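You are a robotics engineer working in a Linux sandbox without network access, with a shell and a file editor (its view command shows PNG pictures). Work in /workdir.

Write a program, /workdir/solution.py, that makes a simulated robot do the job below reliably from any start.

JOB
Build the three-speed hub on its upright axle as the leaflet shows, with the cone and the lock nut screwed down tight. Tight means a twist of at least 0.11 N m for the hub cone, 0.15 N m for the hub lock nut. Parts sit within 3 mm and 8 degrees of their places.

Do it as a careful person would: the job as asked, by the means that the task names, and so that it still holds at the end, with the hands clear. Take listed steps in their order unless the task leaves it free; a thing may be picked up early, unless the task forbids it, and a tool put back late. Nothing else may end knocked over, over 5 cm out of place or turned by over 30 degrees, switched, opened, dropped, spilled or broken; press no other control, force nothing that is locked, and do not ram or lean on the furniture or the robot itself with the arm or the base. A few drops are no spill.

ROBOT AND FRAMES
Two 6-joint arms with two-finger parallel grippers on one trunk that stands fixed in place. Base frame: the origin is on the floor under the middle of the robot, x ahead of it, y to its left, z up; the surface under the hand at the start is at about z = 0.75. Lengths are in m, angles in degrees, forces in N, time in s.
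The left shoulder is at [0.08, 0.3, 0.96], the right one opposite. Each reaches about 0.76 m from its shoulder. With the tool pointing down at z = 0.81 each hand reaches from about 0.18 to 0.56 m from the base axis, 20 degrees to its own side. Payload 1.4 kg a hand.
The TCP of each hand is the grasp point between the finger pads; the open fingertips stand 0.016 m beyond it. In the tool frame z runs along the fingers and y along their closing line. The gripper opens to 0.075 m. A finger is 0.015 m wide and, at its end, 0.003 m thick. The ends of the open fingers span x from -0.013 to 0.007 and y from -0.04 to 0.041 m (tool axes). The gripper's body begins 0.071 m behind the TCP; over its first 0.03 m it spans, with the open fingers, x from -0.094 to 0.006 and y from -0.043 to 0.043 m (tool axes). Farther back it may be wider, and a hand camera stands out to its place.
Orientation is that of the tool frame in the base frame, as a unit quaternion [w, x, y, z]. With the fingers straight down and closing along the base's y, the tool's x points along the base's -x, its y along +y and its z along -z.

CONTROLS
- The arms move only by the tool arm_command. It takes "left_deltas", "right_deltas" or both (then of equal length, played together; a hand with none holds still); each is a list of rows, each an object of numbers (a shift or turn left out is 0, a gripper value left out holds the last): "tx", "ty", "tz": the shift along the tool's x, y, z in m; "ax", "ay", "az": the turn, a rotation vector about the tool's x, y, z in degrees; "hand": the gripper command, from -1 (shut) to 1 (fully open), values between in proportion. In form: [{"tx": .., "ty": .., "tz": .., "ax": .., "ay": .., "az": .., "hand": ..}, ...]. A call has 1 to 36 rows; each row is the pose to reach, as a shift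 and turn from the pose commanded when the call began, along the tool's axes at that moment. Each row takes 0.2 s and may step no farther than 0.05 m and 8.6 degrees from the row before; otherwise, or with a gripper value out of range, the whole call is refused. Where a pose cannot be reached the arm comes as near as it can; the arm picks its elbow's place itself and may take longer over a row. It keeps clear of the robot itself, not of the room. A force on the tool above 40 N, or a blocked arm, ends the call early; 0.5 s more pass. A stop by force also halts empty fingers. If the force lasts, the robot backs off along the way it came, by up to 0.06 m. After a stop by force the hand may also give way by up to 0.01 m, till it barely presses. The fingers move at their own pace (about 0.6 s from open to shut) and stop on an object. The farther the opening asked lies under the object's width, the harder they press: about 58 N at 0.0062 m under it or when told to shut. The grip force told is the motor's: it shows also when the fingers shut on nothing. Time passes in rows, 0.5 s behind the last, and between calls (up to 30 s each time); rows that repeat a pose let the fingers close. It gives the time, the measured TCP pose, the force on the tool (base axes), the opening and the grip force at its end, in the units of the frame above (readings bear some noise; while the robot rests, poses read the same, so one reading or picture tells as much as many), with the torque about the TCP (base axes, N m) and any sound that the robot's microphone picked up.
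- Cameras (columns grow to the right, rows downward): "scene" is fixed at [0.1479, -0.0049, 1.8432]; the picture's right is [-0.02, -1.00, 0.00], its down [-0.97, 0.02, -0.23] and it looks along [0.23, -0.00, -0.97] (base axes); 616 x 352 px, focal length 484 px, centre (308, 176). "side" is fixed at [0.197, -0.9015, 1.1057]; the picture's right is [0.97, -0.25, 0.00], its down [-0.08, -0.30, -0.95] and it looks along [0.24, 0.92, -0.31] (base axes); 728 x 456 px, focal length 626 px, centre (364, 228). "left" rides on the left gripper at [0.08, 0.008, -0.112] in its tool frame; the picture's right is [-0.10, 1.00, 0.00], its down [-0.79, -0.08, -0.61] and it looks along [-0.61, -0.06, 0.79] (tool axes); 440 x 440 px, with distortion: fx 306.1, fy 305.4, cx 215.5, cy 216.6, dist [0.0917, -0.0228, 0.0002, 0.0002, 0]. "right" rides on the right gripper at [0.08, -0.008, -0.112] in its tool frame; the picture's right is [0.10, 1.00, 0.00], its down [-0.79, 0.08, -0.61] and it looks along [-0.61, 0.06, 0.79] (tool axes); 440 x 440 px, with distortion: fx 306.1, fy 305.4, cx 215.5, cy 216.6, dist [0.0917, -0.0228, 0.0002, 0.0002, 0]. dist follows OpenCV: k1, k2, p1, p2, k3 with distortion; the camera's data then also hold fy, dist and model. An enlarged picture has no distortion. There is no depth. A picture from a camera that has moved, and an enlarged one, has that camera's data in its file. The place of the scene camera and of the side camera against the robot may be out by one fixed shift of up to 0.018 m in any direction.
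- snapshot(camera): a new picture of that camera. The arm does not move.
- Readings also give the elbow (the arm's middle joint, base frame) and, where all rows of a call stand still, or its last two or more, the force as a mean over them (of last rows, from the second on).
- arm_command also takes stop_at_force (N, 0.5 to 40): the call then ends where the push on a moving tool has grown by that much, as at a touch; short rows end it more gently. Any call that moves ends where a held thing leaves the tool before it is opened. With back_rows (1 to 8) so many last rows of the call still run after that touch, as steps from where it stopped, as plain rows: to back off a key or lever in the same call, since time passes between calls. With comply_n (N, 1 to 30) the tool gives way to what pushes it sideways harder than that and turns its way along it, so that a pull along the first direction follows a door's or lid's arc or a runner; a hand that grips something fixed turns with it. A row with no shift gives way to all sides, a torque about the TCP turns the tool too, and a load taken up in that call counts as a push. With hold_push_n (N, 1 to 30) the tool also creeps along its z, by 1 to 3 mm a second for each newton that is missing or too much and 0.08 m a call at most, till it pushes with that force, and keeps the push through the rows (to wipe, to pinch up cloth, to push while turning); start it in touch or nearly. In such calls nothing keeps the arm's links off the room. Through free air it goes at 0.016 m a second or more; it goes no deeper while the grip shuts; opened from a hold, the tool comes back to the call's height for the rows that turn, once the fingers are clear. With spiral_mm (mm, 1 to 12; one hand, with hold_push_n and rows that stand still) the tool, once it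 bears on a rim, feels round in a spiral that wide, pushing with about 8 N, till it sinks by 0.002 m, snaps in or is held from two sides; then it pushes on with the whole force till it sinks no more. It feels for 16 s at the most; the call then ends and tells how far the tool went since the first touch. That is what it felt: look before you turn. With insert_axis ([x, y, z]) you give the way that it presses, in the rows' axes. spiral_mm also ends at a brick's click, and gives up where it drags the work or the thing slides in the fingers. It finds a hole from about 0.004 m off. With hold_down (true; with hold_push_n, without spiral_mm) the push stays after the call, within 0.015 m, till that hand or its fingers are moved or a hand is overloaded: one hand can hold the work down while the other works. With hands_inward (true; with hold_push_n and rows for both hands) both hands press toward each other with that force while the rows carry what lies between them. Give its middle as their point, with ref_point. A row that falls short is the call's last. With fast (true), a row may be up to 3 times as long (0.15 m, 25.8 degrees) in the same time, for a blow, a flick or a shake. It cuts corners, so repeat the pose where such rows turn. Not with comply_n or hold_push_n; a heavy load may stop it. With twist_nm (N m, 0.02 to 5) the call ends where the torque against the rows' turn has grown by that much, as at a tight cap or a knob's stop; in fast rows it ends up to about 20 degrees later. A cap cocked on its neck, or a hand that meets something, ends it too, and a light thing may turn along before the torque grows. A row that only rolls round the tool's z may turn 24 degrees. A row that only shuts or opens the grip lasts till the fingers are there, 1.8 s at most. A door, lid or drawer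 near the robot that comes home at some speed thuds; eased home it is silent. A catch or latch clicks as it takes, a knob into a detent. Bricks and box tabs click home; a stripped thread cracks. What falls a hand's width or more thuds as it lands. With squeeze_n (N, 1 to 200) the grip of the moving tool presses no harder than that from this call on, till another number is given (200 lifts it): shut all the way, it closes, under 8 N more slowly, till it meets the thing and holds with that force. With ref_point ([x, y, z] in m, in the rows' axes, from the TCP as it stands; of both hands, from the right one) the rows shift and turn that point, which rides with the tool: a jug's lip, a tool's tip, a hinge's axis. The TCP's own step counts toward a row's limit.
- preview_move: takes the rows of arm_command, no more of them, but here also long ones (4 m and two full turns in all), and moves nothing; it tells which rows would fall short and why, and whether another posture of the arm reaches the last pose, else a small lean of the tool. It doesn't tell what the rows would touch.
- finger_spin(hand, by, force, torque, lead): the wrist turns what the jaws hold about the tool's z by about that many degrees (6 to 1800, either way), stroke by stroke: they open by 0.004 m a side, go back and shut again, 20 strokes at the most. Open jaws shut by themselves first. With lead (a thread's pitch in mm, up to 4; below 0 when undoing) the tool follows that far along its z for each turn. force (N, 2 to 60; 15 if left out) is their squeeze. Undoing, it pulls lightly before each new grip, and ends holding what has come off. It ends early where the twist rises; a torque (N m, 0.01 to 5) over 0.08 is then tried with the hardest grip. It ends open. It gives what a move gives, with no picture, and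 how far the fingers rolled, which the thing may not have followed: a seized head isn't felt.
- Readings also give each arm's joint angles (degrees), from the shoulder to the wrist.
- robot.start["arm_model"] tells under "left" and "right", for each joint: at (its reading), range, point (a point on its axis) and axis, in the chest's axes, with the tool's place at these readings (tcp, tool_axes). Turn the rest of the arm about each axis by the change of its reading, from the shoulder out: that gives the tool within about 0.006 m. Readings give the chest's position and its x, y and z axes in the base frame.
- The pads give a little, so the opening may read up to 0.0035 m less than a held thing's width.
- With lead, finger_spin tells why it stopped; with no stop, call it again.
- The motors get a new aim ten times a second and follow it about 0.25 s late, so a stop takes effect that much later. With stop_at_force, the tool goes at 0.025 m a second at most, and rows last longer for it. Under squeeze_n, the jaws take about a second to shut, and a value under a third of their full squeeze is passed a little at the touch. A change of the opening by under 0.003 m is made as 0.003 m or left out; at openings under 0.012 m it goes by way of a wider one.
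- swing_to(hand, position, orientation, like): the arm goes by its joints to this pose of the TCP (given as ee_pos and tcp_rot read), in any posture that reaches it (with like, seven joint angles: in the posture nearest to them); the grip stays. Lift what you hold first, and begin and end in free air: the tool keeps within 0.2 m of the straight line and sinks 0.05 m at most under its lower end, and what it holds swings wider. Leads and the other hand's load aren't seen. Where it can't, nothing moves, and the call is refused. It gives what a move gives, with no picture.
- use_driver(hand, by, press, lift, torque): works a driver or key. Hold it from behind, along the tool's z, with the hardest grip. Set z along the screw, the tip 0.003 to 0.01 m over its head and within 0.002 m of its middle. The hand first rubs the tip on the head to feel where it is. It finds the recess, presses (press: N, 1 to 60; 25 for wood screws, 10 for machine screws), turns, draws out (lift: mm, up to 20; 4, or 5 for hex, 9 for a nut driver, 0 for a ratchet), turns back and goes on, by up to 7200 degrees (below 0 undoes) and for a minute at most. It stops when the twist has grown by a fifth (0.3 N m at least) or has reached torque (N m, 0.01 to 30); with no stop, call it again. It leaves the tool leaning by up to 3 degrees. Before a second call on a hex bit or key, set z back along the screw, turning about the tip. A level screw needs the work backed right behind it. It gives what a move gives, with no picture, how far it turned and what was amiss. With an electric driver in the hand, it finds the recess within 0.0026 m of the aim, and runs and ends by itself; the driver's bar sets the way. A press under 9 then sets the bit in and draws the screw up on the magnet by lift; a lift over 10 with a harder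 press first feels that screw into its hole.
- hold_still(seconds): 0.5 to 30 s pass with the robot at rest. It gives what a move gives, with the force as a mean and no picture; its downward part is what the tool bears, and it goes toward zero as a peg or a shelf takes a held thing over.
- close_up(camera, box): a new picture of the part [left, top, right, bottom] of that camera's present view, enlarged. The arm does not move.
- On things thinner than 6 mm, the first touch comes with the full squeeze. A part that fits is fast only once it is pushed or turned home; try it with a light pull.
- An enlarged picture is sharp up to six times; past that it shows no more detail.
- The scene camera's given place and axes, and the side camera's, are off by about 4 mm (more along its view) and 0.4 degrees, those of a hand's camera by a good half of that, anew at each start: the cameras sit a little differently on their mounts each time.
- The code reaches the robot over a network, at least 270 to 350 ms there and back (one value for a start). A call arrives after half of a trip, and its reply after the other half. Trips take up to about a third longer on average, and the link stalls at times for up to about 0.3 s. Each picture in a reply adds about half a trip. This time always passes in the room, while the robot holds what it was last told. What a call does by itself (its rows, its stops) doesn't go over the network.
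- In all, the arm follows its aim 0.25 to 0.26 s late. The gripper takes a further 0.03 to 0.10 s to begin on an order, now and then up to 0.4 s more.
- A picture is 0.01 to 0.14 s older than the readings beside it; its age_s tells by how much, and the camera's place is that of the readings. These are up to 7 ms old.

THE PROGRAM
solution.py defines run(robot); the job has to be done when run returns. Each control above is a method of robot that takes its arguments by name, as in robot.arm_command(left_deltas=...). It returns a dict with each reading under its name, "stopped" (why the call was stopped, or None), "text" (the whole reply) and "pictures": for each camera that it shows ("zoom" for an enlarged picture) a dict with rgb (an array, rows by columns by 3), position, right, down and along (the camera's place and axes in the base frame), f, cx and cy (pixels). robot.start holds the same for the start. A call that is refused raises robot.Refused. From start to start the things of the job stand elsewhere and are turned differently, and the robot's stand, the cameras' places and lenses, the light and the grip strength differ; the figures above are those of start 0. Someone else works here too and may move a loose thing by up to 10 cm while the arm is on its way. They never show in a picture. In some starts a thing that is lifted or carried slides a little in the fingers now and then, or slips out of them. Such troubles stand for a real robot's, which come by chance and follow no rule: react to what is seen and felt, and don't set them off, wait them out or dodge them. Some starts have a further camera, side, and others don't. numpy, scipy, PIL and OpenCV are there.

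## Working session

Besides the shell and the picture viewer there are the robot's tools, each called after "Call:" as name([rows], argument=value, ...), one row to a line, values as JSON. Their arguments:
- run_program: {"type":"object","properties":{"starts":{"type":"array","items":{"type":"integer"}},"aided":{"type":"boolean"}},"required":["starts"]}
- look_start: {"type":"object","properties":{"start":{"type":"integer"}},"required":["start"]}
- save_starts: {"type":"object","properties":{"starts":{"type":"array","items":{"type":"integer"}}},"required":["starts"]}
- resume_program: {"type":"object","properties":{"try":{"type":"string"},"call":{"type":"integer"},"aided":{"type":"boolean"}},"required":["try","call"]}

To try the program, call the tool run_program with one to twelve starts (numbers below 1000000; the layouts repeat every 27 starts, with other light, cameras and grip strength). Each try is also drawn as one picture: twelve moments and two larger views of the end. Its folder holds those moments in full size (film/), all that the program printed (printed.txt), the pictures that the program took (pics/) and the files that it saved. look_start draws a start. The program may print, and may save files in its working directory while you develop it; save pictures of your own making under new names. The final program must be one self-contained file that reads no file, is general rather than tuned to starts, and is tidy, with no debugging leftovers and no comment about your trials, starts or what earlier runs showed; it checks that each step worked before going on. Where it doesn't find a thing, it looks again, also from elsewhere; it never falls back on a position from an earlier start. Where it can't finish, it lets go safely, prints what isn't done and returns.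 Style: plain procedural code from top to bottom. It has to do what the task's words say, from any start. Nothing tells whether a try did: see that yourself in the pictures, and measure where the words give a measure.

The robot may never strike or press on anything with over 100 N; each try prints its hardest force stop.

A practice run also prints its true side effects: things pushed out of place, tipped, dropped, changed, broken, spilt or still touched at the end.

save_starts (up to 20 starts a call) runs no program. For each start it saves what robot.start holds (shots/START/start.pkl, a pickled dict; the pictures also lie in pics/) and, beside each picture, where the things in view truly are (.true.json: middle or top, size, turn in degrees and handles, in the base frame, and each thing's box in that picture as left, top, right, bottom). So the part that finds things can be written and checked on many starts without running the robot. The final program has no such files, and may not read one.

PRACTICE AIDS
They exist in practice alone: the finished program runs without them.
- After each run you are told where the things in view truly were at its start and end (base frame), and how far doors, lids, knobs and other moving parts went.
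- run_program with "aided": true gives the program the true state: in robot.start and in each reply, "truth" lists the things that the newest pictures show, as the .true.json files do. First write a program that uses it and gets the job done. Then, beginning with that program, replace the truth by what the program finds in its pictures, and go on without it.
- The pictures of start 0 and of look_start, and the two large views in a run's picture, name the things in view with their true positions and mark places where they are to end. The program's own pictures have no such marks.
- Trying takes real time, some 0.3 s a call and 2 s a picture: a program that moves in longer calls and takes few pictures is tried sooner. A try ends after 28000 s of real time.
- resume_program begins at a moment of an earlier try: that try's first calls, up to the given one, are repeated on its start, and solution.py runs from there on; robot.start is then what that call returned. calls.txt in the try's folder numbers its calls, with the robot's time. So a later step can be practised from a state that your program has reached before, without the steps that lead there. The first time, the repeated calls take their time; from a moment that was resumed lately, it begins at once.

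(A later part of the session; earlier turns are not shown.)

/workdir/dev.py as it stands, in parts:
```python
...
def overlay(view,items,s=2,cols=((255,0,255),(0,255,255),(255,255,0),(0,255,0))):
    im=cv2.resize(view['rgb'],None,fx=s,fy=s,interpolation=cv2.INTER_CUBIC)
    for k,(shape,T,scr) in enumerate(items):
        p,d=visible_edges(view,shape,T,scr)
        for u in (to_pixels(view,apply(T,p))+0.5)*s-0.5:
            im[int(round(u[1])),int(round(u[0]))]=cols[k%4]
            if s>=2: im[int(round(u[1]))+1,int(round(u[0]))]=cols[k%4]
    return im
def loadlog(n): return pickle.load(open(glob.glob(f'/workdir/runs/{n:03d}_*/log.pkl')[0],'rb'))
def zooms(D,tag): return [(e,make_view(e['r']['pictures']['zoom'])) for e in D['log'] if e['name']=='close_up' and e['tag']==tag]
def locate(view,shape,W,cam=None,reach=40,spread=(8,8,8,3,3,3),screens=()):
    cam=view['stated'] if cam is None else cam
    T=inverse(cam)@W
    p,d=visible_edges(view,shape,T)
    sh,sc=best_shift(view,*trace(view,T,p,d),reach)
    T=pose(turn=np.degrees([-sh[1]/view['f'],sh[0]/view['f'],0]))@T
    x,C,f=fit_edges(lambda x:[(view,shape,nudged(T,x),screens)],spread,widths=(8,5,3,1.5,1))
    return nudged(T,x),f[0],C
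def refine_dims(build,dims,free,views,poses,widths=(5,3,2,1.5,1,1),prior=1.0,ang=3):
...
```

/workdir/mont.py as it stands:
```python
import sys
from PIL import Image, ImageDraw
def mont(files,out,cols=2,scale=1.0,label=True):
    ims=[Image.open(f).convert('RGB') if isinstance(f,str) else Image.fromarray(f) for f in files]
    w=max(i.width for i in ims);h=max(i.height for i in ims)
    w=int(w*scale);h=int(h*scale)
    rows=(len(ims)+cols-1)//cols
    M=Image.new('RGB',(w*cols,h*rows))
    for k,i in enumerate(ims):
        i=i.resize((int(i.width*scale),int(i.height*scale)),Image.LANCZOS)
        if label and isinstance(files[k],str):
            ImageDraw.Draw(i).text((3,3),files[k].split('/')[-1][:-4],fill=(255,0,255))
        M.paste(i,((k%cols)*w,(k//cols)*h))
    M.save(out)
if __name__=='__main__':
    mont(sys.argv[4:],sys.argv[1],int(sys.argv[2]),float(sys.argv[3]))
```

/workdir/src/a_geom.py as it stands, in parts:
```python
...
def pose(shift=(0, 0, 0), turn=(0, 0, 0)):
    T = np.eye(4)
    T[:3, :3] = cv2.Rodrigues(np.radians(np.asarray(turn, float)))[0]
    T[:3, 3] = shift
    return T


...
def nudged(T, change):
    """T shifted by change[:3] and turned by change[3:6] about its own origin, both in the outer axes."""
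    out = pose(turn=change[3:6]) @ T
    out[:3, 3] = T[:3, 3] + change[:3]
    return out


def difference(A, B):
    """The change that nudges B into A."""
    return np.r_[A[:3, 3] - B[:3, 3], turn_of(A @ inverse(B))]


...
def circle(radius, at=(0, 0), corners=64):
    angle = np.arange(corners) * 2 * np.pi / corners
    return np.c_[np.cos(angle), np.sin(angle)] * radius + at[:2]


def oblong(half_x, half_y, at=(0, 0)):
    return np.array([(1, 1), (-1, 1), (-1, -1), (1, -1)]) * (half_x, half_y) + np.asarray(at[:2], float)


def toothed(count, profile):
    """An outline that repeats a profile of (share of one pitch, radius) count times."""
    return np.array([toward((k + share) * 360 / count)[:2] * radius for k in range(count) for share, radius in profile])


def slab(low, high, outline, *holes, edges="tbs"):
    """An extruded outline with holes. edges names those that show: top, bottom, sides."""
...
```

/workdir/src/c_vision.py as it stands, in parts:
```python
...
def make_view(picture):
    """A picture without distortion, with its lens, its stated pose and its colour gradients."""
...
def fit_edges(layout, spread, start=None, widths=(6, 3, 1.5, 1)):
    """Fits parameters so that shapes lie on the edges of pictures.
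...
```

View /workdir/tmp/a.png

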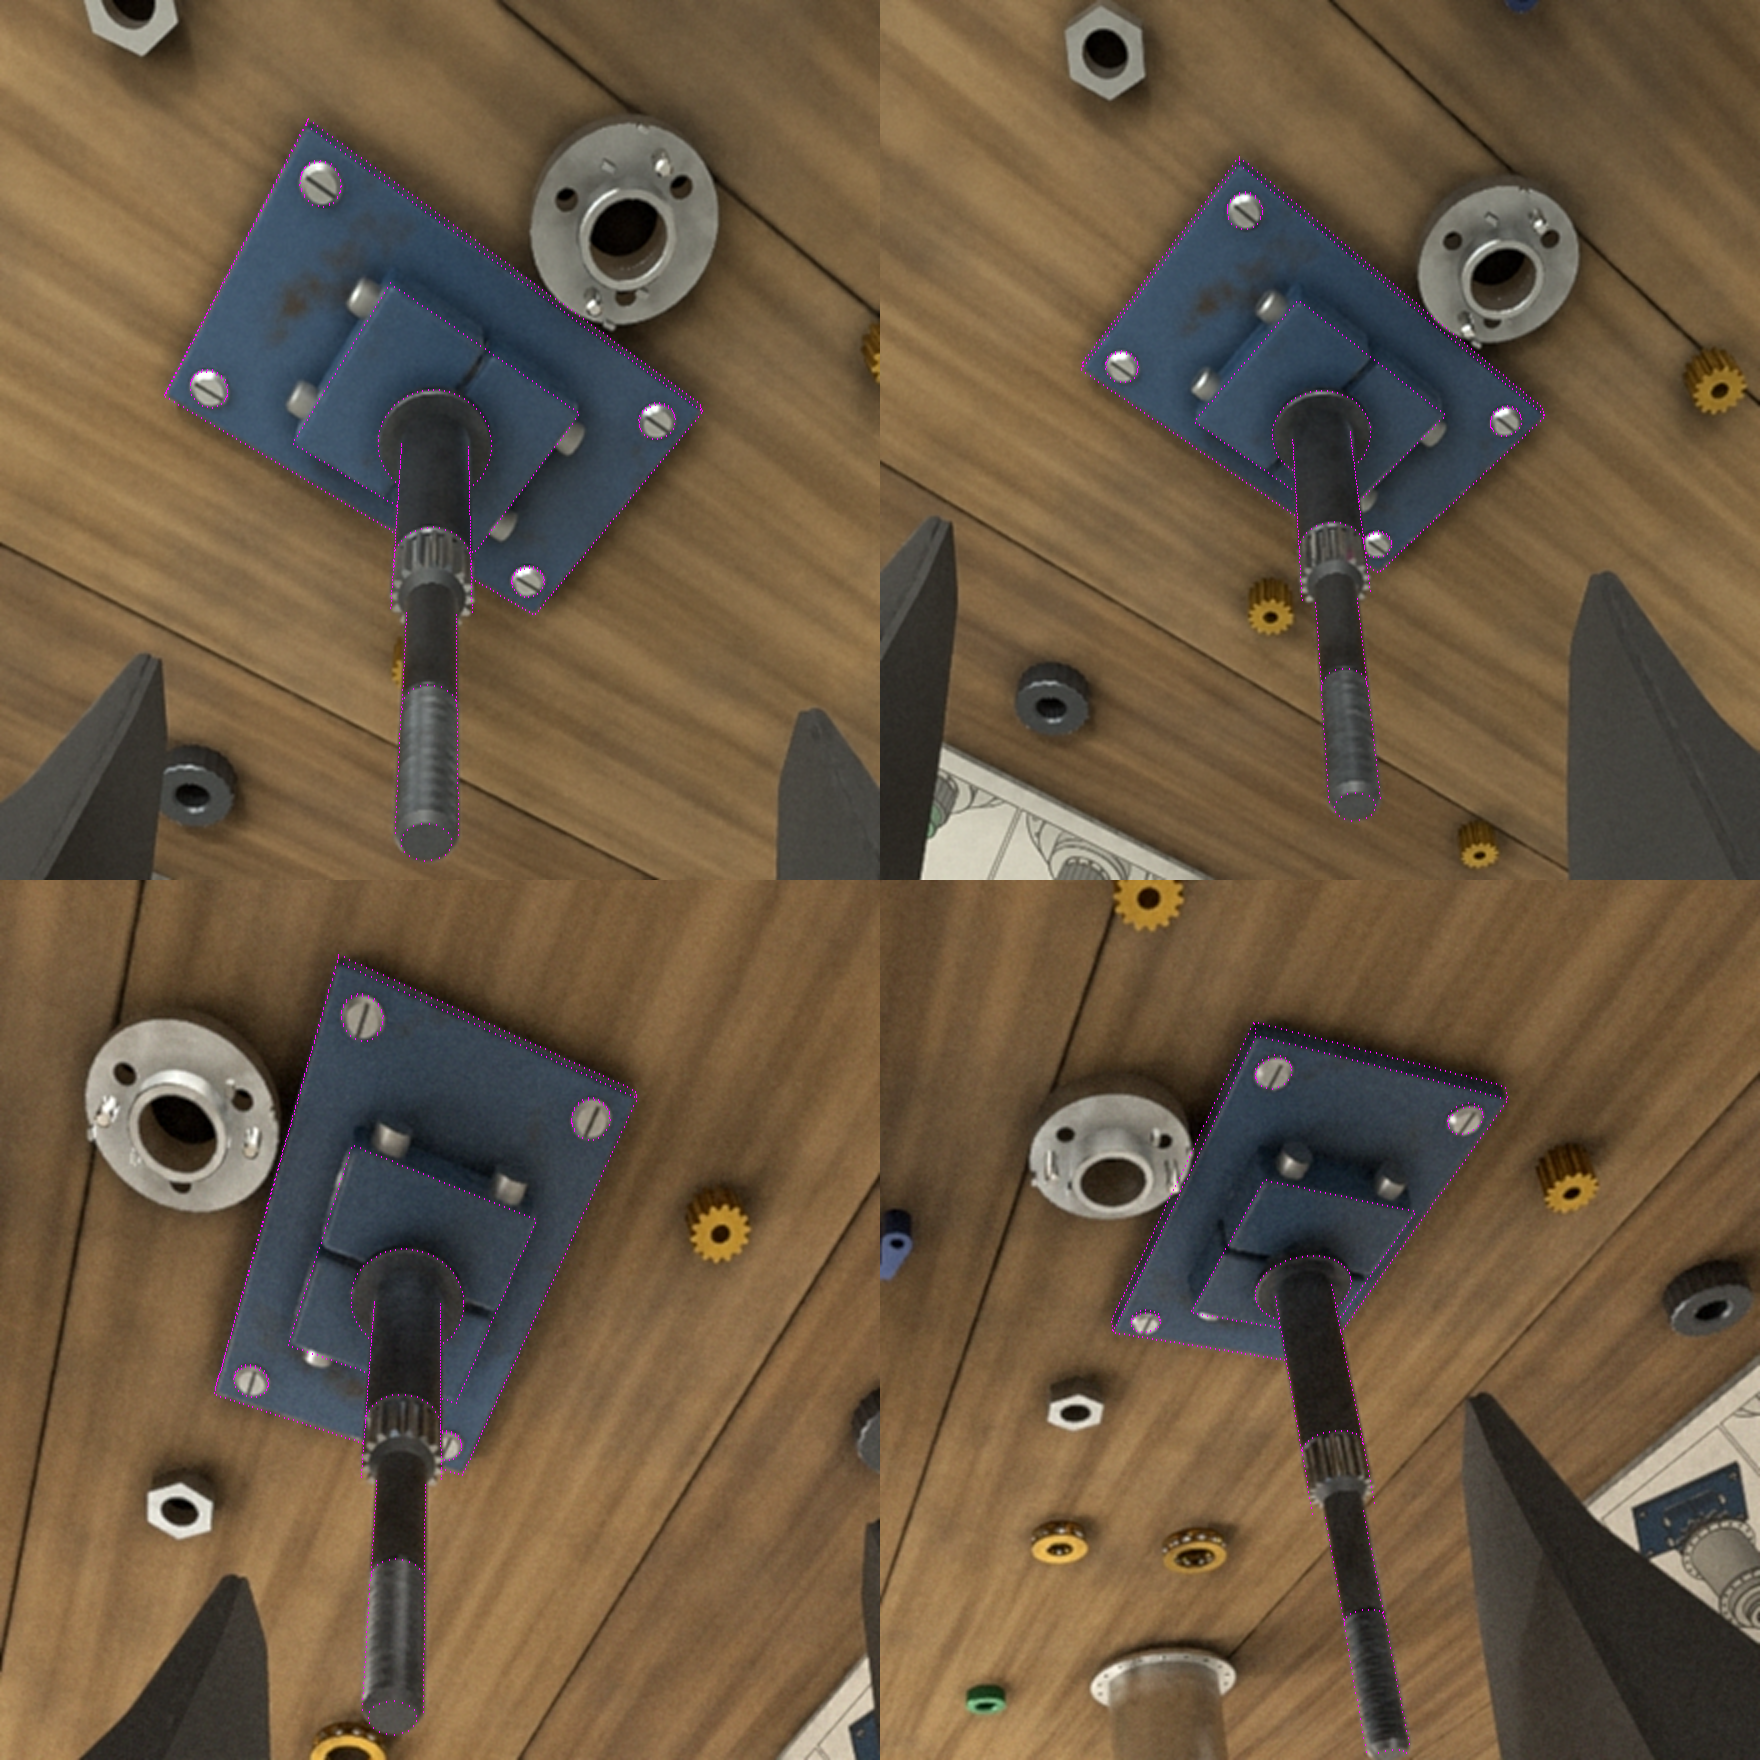

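```bash
cd /workdir; cat > t6.py <<'EOF'
from dev import *
D=loadlog(7)
def stand(px=35,py=55,pz=5,sx=27,sy=47,sr=4.4,sz=6.2,bx=21.9,by=25.9,bz=18.7,fr=13,f0=25,f1=28,r1=7.64,s0=79.4,s1=92,rs=7.7,rc=6.2,c1=96,r2=4.65,t0=127.4,t1=161.3,r3=4.78,r4=3.8,ph=0):
    sun=toothed(14,[(-.3,6.2),(-.12,rs),(.12,rs),(.3,6.2)])
    return [slab(0,pz,oblong(px,py))]+[slab(pz,sz,circle(sr,(a*sx,b*sy))) for a in(1,-1) for b in (1,-1)]+[slab(pz,bz,oblong(bx,by),edges='t'),slab(bz,f0,9,edges=''),slab(f0,f1,fr),slab(f1,s0,r1,edges='ts'),slab(s0,s1,rs-.3,edges=''),slab(s1,s1+.1,rc,edges='b'),slab(s1+.1,c1,r2,edges=''),slab(c1,t0,r2),slab(t0,t1-1,r3,edges='s'),slab(t1-1,t1,r4,edges='t')]
import inspect
dims={k:p.default for k,p in inspect.signature(stand).parameters.items()}
_,poses=pickle.load(open('tmp/stand.pkl','rb')); views=[v for e,v in zooms(D,'stand')]
sh=stand()
A=zooms(D,'axle'); S=[e for e in D['log'] if e['name']=='snapshot' and e['tag']=='axle']
for k in (0,1):
    v=make_view(S[k]['r']['pictures'][('right','left')[k]]); T,f,C=locate(v,sh,pose((396,-58,750)),reach=25); print(f)
    for e,z in A[4*k:4*k+4]:
        views.append(z); poses.append(T)
    # four close-ups share one pose
    x,C,f=fit_edges(lambda x:[(z,sh,nudged(T,x),()) for e,z in A[4*k:4*k+4]],[3,3,3,1,1,1]); poses[-4:]=[nudged(T,x)]*4; print(x,f)
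dims,poses=refine_dims(stand,dims,[k for k in dims if k not in('py','rs','ph')],views,poses,prior=1,widths=(3,2,1.5,1))
pickle.dump((dims,poses),open('tmp/stand2.pkl','wb'))
sh=stand(**dims)
mont([overlay(views[i],[(sh,poses[i],())]) for i in (-8,-2,-1,-6)],'tmp/a.png',4,0.55)
obs=[(e['last'],e['args']['camera'],v['stated'],T) for (e,v),T in zip(zooms(D,'stand'),poses)]
for j in (0,4,5,1,3):
    for e,v in zooms(D,'play%d'%j):
        cam=v['stated']; W=A[0][1]['stated']@poses[-8]
        T,f,C=locate(v,sh,W,reach=20); obs.append((e['last'],'right',cam,T))
        print(j,e['last']['right_joint angles'],difference(cam@T,W),round(f,2))
pickle.dump(obs,open('tmp/obs7.pkl','wb'))
EOF
time python3 t6.py
```

```text
0.6497611933354127
[ 0.14  0.79 -2.07  0.54  0.01  0.15] [np.float64(0.5283074524824697), np.float64(0.608428901410713), np.float64(0.5222075123791604), np.float64(0.3485160938622701)]
0.6585271002467361
[ 0.01  0.77 -1.22  0.31  0.08 -0.1 ] [np.float64(0.5780429305478881), np.float64(0.5775919157762948), np.float64(0.5500804916868218), np.float64(0.3595739717362514)]
px=34.94(0.01) pz=4.74(0.03) sx=27.03(0.02) sy=47.06(0.02) sr=4.39(0.01) sz=6.04(0.04) bx=21.89(0.02) by=25.87(0.02) bz=18.33(0.03) fr=12.90(0.01) f0=25.24(0.04) f1=27.80(0.04) r1=7.75(0.01) s0=79.53(0.07) s1=92.25(0.07) rc=6.20(0.03) c1=94.90(0.07) r2=4.72(0.01) t0=127.20(0.09) t1=160.81(0.10) r3=4.73(0.01) r4=3.80(0.05) found [0.74 0.75 0.77 0.71 0.76 0.76 0.75 0.77 0.8  0.82 0.73 0.72 0.73 0.75 0.82 0.82 0.73 0.76 0.77 0.77 0.78 0.71 0.75 0.78 0.69 0.74 0.76 0.7  0.71 0.75 0.72 0.8  0.72 0.75 0.75 0.58 0.71 0.8  0.75
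 0.49]
0 [35.7, -15.1, 0.0, 145.3, 5.3, 89.7, -0.1] [-0.41  1.83  0.09  0.13  0.18  0.14] 0.73
0 [36.5, -15.1, 0.0, 145.4, 5.1, 90.0, -0.1] [-0.28  1.86  0.19  0.13  0.15  0.09] 0.74
0 [36.0, -15.3, 0.0, 145.3, 5.2, 89.9, -0.2] [ 0.23  0.83 -0.05  0.12  0.17 -0.01] 0.73
0 [35.7, -15.3, 0.0, 145.4, 5.2, 89.8, -0.2] [ 0.79  0.24  0.01  0.15  0.19 -0.08] 0.74
0 [35.1, -15.3, 0.0, 145.4, 5.2, 89.8, -0.3] [ 0.49  0.14 -0.28  0.1   0.2  -0.06] 0.73
0 [34.7, -15.3, 0.0, 145.4, 5.2, 89.7, -0.3] [ 0.56  0.02 -0.38  0.09  0.21 -0.07] 0.74
0 [34.9, -15.3, 0.0, 145.4, 5.2, 89.7, -0.4] [-0.43  1.4  -0.32  0.08  0.21  0.15] 0.74
0 [35.4, -15.3, 0.0, 145.4, 5.2, 89.8, -0.2] [-0.48  1.58 -0.44  0.08  0.18  0.12] 0.73
4 [35.1, -15.6, 0.0, 145.8, 4.8, 89.7, -0.4] [ 0.39  0.59 -0.27  0.09  0.17 -0.03] 0.73
4 [35.2, -15.6, 0.0, 145.8, 4.9, 90.5, -0.4] [-0.09  0.73 -0.58  0.06  0.2   0.  ] 0.73
4 [35.7, -15.6, 0.0, 145.8, 4.9, 90.8, -0.2] [-0.51  1.44 -0.24  0.06  0.24  0.1 ] 0.73
4 [35.5, -15.6, 0.0, 145.6, 5.1, 89.9, -0.3] [ 0.06  0.53 -0.16  0.12  0.2  -0.03] 0.74
4 [35.6, -15.6, 0.0, 145.7, 4.8, 89.5, -0.3] [ 0.27  1.01 -0.15  0.14  0.22  0.  ] 0.74
4 [35.5, -15.6, 0.0, 145.7, 4.9, 88.9, -0.3] [ 0.25  1.26 -0.15  0.16  0.19  0.03] 0.74
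4 [35.4, -15.6, 0.0, 145.7, 4.9, 88.9, -0.4] [ 0.79  0.53 -0.19  0.12  0.12 -0.07] 0.73
4 [35.5, -15.6, 0.0, 145.7, 4.9, 89.6, -0.4] [ 0.5   0.69 -0.19  0.11  0.16 -0.03] 0.73
5 [35.3, -15.6, 0.0, 145.6, 5.2, 89.6, 0.5] [ 0.8   0.2  -0.23  0.1   0.21 -0.1 ] 0.73
5 [35.6, -15.6, 0.0, 145.7, 4.9, 89.9, 1.6] [ 0.07  0.38 -0.4   0.1   0.23 -0.06] 0.73
5 [35.5, -15.6, 0.0, 145.7, 4.9, 89.8, 0.9] [ 0.19  1.01 -0.11  0.09  0.15  0.04] 0.73
5 [35.6, -15.6, 0.0, 145.7, 5.0, 89.8, 0.1] [-0.19  0.88 -0.28  0.05  0.18  0.06] 0.73
5 [35.4, -15.6, 0.0, 145.7, 4.9, 89.6, -1.2] [ 0.24  1.08 -0.05  0.14  0.18  0.05] 0.73
5 [35.4, -15.6, 0.0, 145.7, 5.0, 89.7, -1.9] [ 0.49  0.73 -0.3   0.1   0.17 -0.  ] 0.74
5 [35.5, -15.6, 0.0, 145.8, 4.8, 89.8, -1.4] [-0.28  1.18 -0.35  0.11  0.26  0.08] 0.73
5 [35.4, -15.6, 0.0, 145.8, 4.8, 89.6, -0.8] [-0.12  0.92 -0.19  0.15  0.22 -0.02] 0.73
1 [35.5, -15.6, 0.0, 145.8, 4.8, 89.7, -0.3] [-0.15  1.33 -0.15  0.11  0.2   0.05] 0.73
1 [35.4, -15.2, 0.0, 145.9, 4.7, 89.7, -0.4] [-0.23  0.95 -0.32  0.08  0.23  0.02] 0.72
1 [35.5, -15.2, 0.0, 145.9, 4.7, 89.7, -0.4] [-0.26  1.5   0.06  0.1   0.17  0.08] 0.73
1 [35.6, -15.7, 0.0, 145.8, 4.9, 89.7, -0.3] [-0.12  1.17 -0.13  0.12  0.2  -0.01] 0.73
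1 [35.3, -15.7, 0.0, 145.8, 5.0, 89.6, -0.4] [ 0.    1.06 -0.12  0.13  0.21 -0.02] 0.73
1 [35.4, -16.3, 0.0, 145.8, 5.0, 89.7, -0.3] [ 0.45  0.71 -0.14  0.16  0.19 -0.06] 0.73
1 [35.4, -16.3, 0.0, 145.8, 4.9, 89.7, -0.3] [ 0.41  0.78 -0.32  0.13  0.18 -0.04] 0.73
1 [35.6, -15.9, 0.0, 145.8, 5.1, 89.8, -0.3] [-0.19  1.6  -0.13  0.1   0.2   0.12] 0.73
3 [35.4, -15.9, 0.0, 145.8, 5.4, 89.7, -0.4] [ 0.19  0.66 -0.38  0.09  0.2   0.02] 0.74
3 [35.3, -15.8, 0.0, 145.8, 6.0, 89.5, -0.4] [ 0.11  0.79 -0.52  0.12  0.23 -0.  ] 0.73
3 [35.3, -15.7, 0.0, 145.7, 6.0, 89.6, -0.4] [ 0.38  0.71 -0.3   0.1   0.23  0.01] 0.73
3 [35.4, -15.6, 0.0, 145.7, 5.1, 89.6, -0.5] [0.23 0.93 0.02 0.1  0.19 0.03] 0.73
3 [35.4, -15.6, 0.0, 145.7, 4.8, 89.6, -0.4] [ 0.01  1.05 -0.25  0.12  0.2   0.02] 0.73
3 [35.5, -15.6, 0.0, 145.7, 3.9, 89.8, -0.4] [ 0.2   1.29 -0.21  0.11  0.14  0.02] 0.74
3 [35.4, -15.7, 0.0, 145.6, 4.4, 89.6, -0.3] [ 0.59  0.02 -0.29  0.03  0.13 -0.11] 0.73
3 [35.5, -15.7, 0.0, 145.7, 4.9, 89.7, -0.3] [-0.17  1.15 -0.55  0.07  0.2   0.05] 0.74
real	0m27.853s
user	0m47.477s
sys	0m0.461s
```

View /workdir/tmp/a.png

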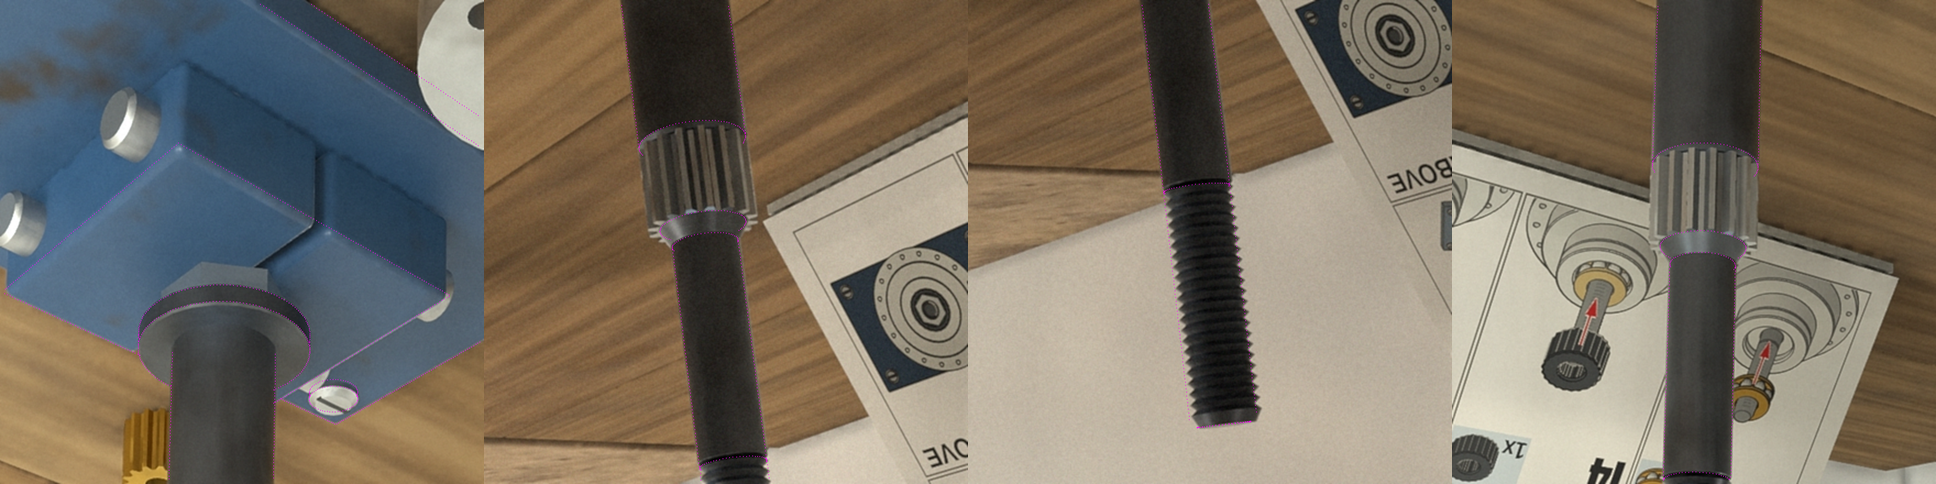

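```bash
cd /workdir && ls -la . src tmp runs | head -120 && cat src/a_geom.py
```

```text
.:
total 96
drwxr-xr-x  8 agent agent 4096 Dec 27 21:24 .
drwxr-xr-x 22 root  root  4096 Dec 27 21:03 ..
-rw-r--r--  1 agent agent 2812 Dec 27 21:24 dev.py
-rw-r--r--  1 agent agent 1116 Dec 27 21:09 e1.py
-rw-r--r--  1 agent agent 1480 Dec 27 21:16 e2.py
-rw-r--r--  1 agent agent 2555 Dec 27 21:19 e3.py
-rw-r--r--  1 agent agent 5618 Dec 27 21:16 lib0.py
-rwxr-xr-x  1 agent agent   78 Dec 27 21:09 mk.sh
-rw-r--r--  1 agent agent  756 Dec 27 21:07 mont.py
drwxr-xr-x  2 agent agent 4096 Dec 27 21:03 pics
drwxr-xr-x  7 agent agent 4096 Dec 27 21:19 runs
drwxr-xr-x 33 agent agent 4096 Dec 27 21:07 shots
-rw-r--r--  1 agent agent 8173 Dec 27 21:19 solution.py
drwxr-xr-x  2 agent agent 4096 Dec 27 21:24 src
drwxr-xr-x  3 agent agent 4096 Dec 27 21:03 start0
-rw-r--r--  1 agent agent  619 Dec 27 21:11 t1.py
-rw-r--r--  1 agent agent  574 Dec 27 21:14 t2.py
-rw-r--r--  1 agent agent 1391 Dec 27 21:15 t3.py
-rw-r--r--  1 agent agent  397 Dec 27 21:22 t4.py
-rw-r--r--  1 agent agent  545 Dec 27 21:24 t5.py
-rw-r--r--  1 agent agent 1970 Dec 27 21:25 t6.py
drwxr-xr-x  2 agent agent 4096 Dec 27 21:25 tmp

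runs:
total 28
drwxr-xr-x 7 agent agent 4096 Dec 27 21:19 .
drwxr-xr-x 8 agent agent 4096 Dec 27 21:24 ..
drwxr-xr-x 4 agent agent 4096 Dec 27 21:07 003_start0
drwxr-xr-x 4 agent agent 4096 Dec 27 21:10 004_start0
drwxr-xr-x 4 agent agent 4096 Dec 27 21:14 005_start0
drwxr-xr-x 4 agent agent 4096 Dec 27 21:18 006_start0
drwxr-xr-x 4 agent agent 4096 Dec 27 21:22 007_start0

src:
total 24
drwxr-xr-x 2 agent agent 4096 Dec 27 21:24 .
drwxr-xr-x 8 agent agent 4096 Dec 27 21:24 ..
-rw-r--r-- 1 agent agent 6079 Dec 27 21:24 a_geom.py
-rw-r--r-- 1 agent agent 6353 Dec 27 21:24 c_vision.py

tmp:
total 10076
drwxr-xr-x 2 agent agent    4096 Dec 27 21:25 .
drwxr-xr-x 8 agent agent    4096 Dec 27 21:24 ..
-rw-r--r-- 1 agent agent 1281092 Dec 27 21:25 a.png
-rw-r--r-- 1 agent agent 3263676 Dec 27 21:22 b.png
-rw-r--r-- 1 agent agent 2726007 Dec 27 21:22 c.png
-rw-r--r-- 1 agent agent 2694902 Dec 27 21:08 d.png
-rw-r--r-- 1 agent agent  320343 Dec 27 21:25 obs7.pkl
-rw-r--r-- 1 agent agent    5770 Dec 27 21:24 stand.pkl
-rw-r--r-- 1 agent agent    7095 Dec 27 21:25 stand2.pkl
import cv2
import numpy as np
from scipy.spatial.transform import Rotation

# ---------------------------------------------------------------- poses (4 x 4, millimetres and degrees)

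UP = np.array([0.0, 0.0, 1.0])


def pose(shift=(0, 0, 0), turn=(0, 0, 0)):
    T = np.eye(4)
    T[:3, :3] = cv2.Rodrigues(np.radians(np.asarray(turn, float)))[0]
    T[:3, 3] = shift
    return T


def spin(angle):
    return pose(turn=(0, 0, angle))


def inverse(T):
    out = np.eye(4)
    out[:3, :3] = T[:3, :3].T
    out[:3, 3] = -T[:3, :3].T @ T[:3, 3]
    return out


def apply(T, points):
    return np.asarray(points, float) @ T[:3, :3].T + T[:3, 3]


def turn_of(T):
    return Rotation.from_matrix(T[:3, :3]).as_rotvec(degrees=True)


def nudged(T, change):
    """T shifted by change[:3] and turned by change[3:6] about its own origin, both in the outer axes."""
    out = pose(turn=change[3:6]) @ T
    out[:3, 3] = T[:3, 3] + change[:3]
    return out


def difference(A, B):
    """The change that nudges B into A."""
    return np.r_[A[:3, 3] - B[:3, 3], turn_of(A @ inverse(B))]


def unit(v):
    return v / np.maximum(np.linalg.norm(v, axis=-1, keepdims=True), 1e-9)


def heading(v):
    return np.degrees(np.arctan2(v[1], v[0]))


def toward(angle):
    return np.array([np.cos(np.radians(angle)), np.sin(np.radians(angle)), 0.0])


def wrap(angle, period=360.0):
    return (angle + period / 2) % period - period / 2


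def lean_of(T):
    return np.degrees(np.arccos(np.clip(T[2, 2], -1, 1)))


# ---------------------------------------------------------------- shapes: stacks of extruded outlines

def circle(radius, at=(0, 0), corners=64):
    angle = np.arange(corners) * 2 * np.pi / corners
    return np.c_[np.cos(angle), np.sin(angle)] * radius + at[:2]


def oblong(half_x, half_y, at=(0, 0)):
    return np.array([(1, 1), (-1, 1), (-1, -1), (1, -1)]) * (half_x, half_y) + np.asarray(at[:2], float)


def toothed(count, profile):
    """An outline that repeats a profile of (share of one pitch, radius) count times."""
    return np.array([toward((k + share) * 360 / count)[:2] * radius for k in range(count) for share, radius in profile])


def slab(low, high, outline, *holes, edges="tbs"):
    """An extruded outline with holes. edges names those that show: top, bottom, sides."""
    loops = [circle(loop) if np.isscalar(loop) else np.asarray(loop, float) for loop in (outline,) + holes]
    middle = (loops[0].max(0) + loops[0].min(0)) / 2
    reach = np.linalg.norm(loops[0] - middle, axis=1).max() + 0.3
    solid = np.zeros((int(reach * 20) + 1,) * 2, np.uint8)
    cv2.fillPoly(solid, [np.round((loop - middle + reach) * 10).astype(np.int32) for loop in loops], 1)
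    solid = cv2.erode(solid, np.ones((5, 5)), borderValue=0)
    return dict(low=low, high=high, loops=loops, edges=edges, middle=middle, reach=reach, solid=solid)


def bevelled(low, high, radius, bore=0, bevel=0.5, bore_bevel=0.0, at=(0, 0)):
    """A round piece with chamfered rims."""
    hole = [circle(bore, at)] if bore else []
    mouth = [circle(bore + bore_bevel, at)] if bore else []
    return [slab(low, low + bevel, circle(radius - bevel, at), *mouth, edges="b"),
            slab(low + bevel, high - bevel, circle(radius, at), *hole),
            slab(high - bevel, high, circle(radius - bevel, at), *mouth, edges="t")]


def edge_points(shape, eye, spacing):
    """Points along a shape's edges and contours as seen from eye, with their directions."""
    points, directions = [np.zeros((0, 3))], [np.zeros((0, 3))]
    for piece in shape:
        for loop in piece["loops"]:
            side = np.roll(loop, -1, 0) - loop
            length = np.linalg.norm(side, axis=1)
            side = side / length[:, None]
            run = np.r_[0, np.cumsum(length)]
            count = max(8, int(run[-1] / spacing))
            at = (np.arange(count) + 0.5) * run[-1] / count
            k = np.searchsorted(run, at) - 1
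            flat = loop[k] + side[k] * (at - run[k])[:, None]
            for mark, z in (("b", piece["low"]), ("t", piece["high"])):
                if mark in piece["edges"]:
                    points.append(np.c_[flat, np.full(count, z)])
                    directions.append(np.c_[side[k], np.zeros(count)])
            if "s" in piece["edges"]:
                facing = side[:, 1] * (eye[0] - loop[:, 0]) > side[:, 0] * (eye[1] - loop[:, 1])
                sharp = (side * np.roll(side, 1, 0)).sum(1) < 0.75
                count = max(1, int((piece["high"] - piece["low"]) / spacing))
                z = piece["low"] + (np.arange(count) + 0.5) * (piece["high"] - piece["low"]) / count
                for corner in loop[(facing != np.roll(facing, 1)) | sharp]:
                    points.append(np.c_[np.tile(corner, (count, 1)), z])
                    directions.append(np.tile(UP, (count, 1)))
    return np.concatenate(points), np.concatenate(directions)


def hidden(shape, points, eye):
    """Which points have some of the shape between them and the eye (all in the shape's frame)."""
    out = np.zeros(len(points), bool)
    ray = eye - points
    rise = np.where(np.abs(ray[:, 2]) < 1e-6, 1e-6, ray[:, 2])
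    level = np.maximum((ray[:, :2] ** 2).sum(1), 1e-9)
    for piece in shape:
        ends = (np.array([[piece["low"] + 0.1], [piece["high"] - 0.1]]) - points[:, 2]) / rise
        off = points[:, :2] - piece["middle"]
        nearest = -(off * ray[:, :2]).sum(1) / level
        half = np.sqrt(np.maximum(nearest ** 2 - ((off ** 2).sum(1) - piece["reach"] ** 2) / level, 0))
        first = np.maximum(np.maximum(ends.min(0), nearest - half), 0)
        last = np.minimum(np.minimum(ends.max(0), nearest + half), 1)
        k = np.nonzero((last > first) & ~out)[0]
        if len(k):
            t = first[k, None] + (last - first)[k, None] * np.linspace(0.01, 0.99, 40)
            cell = (off[k, None] + t[..., None] * ray[k, None, :2] + piece["reach"]) * 10 + 0.5
            cell = np.clip(cell.astype(int), 0, len(piece["solid"]) - 1)
            out[k] = piece["solid"][cell[..., 1], cell[..., 0]].any(1)
    return out
```

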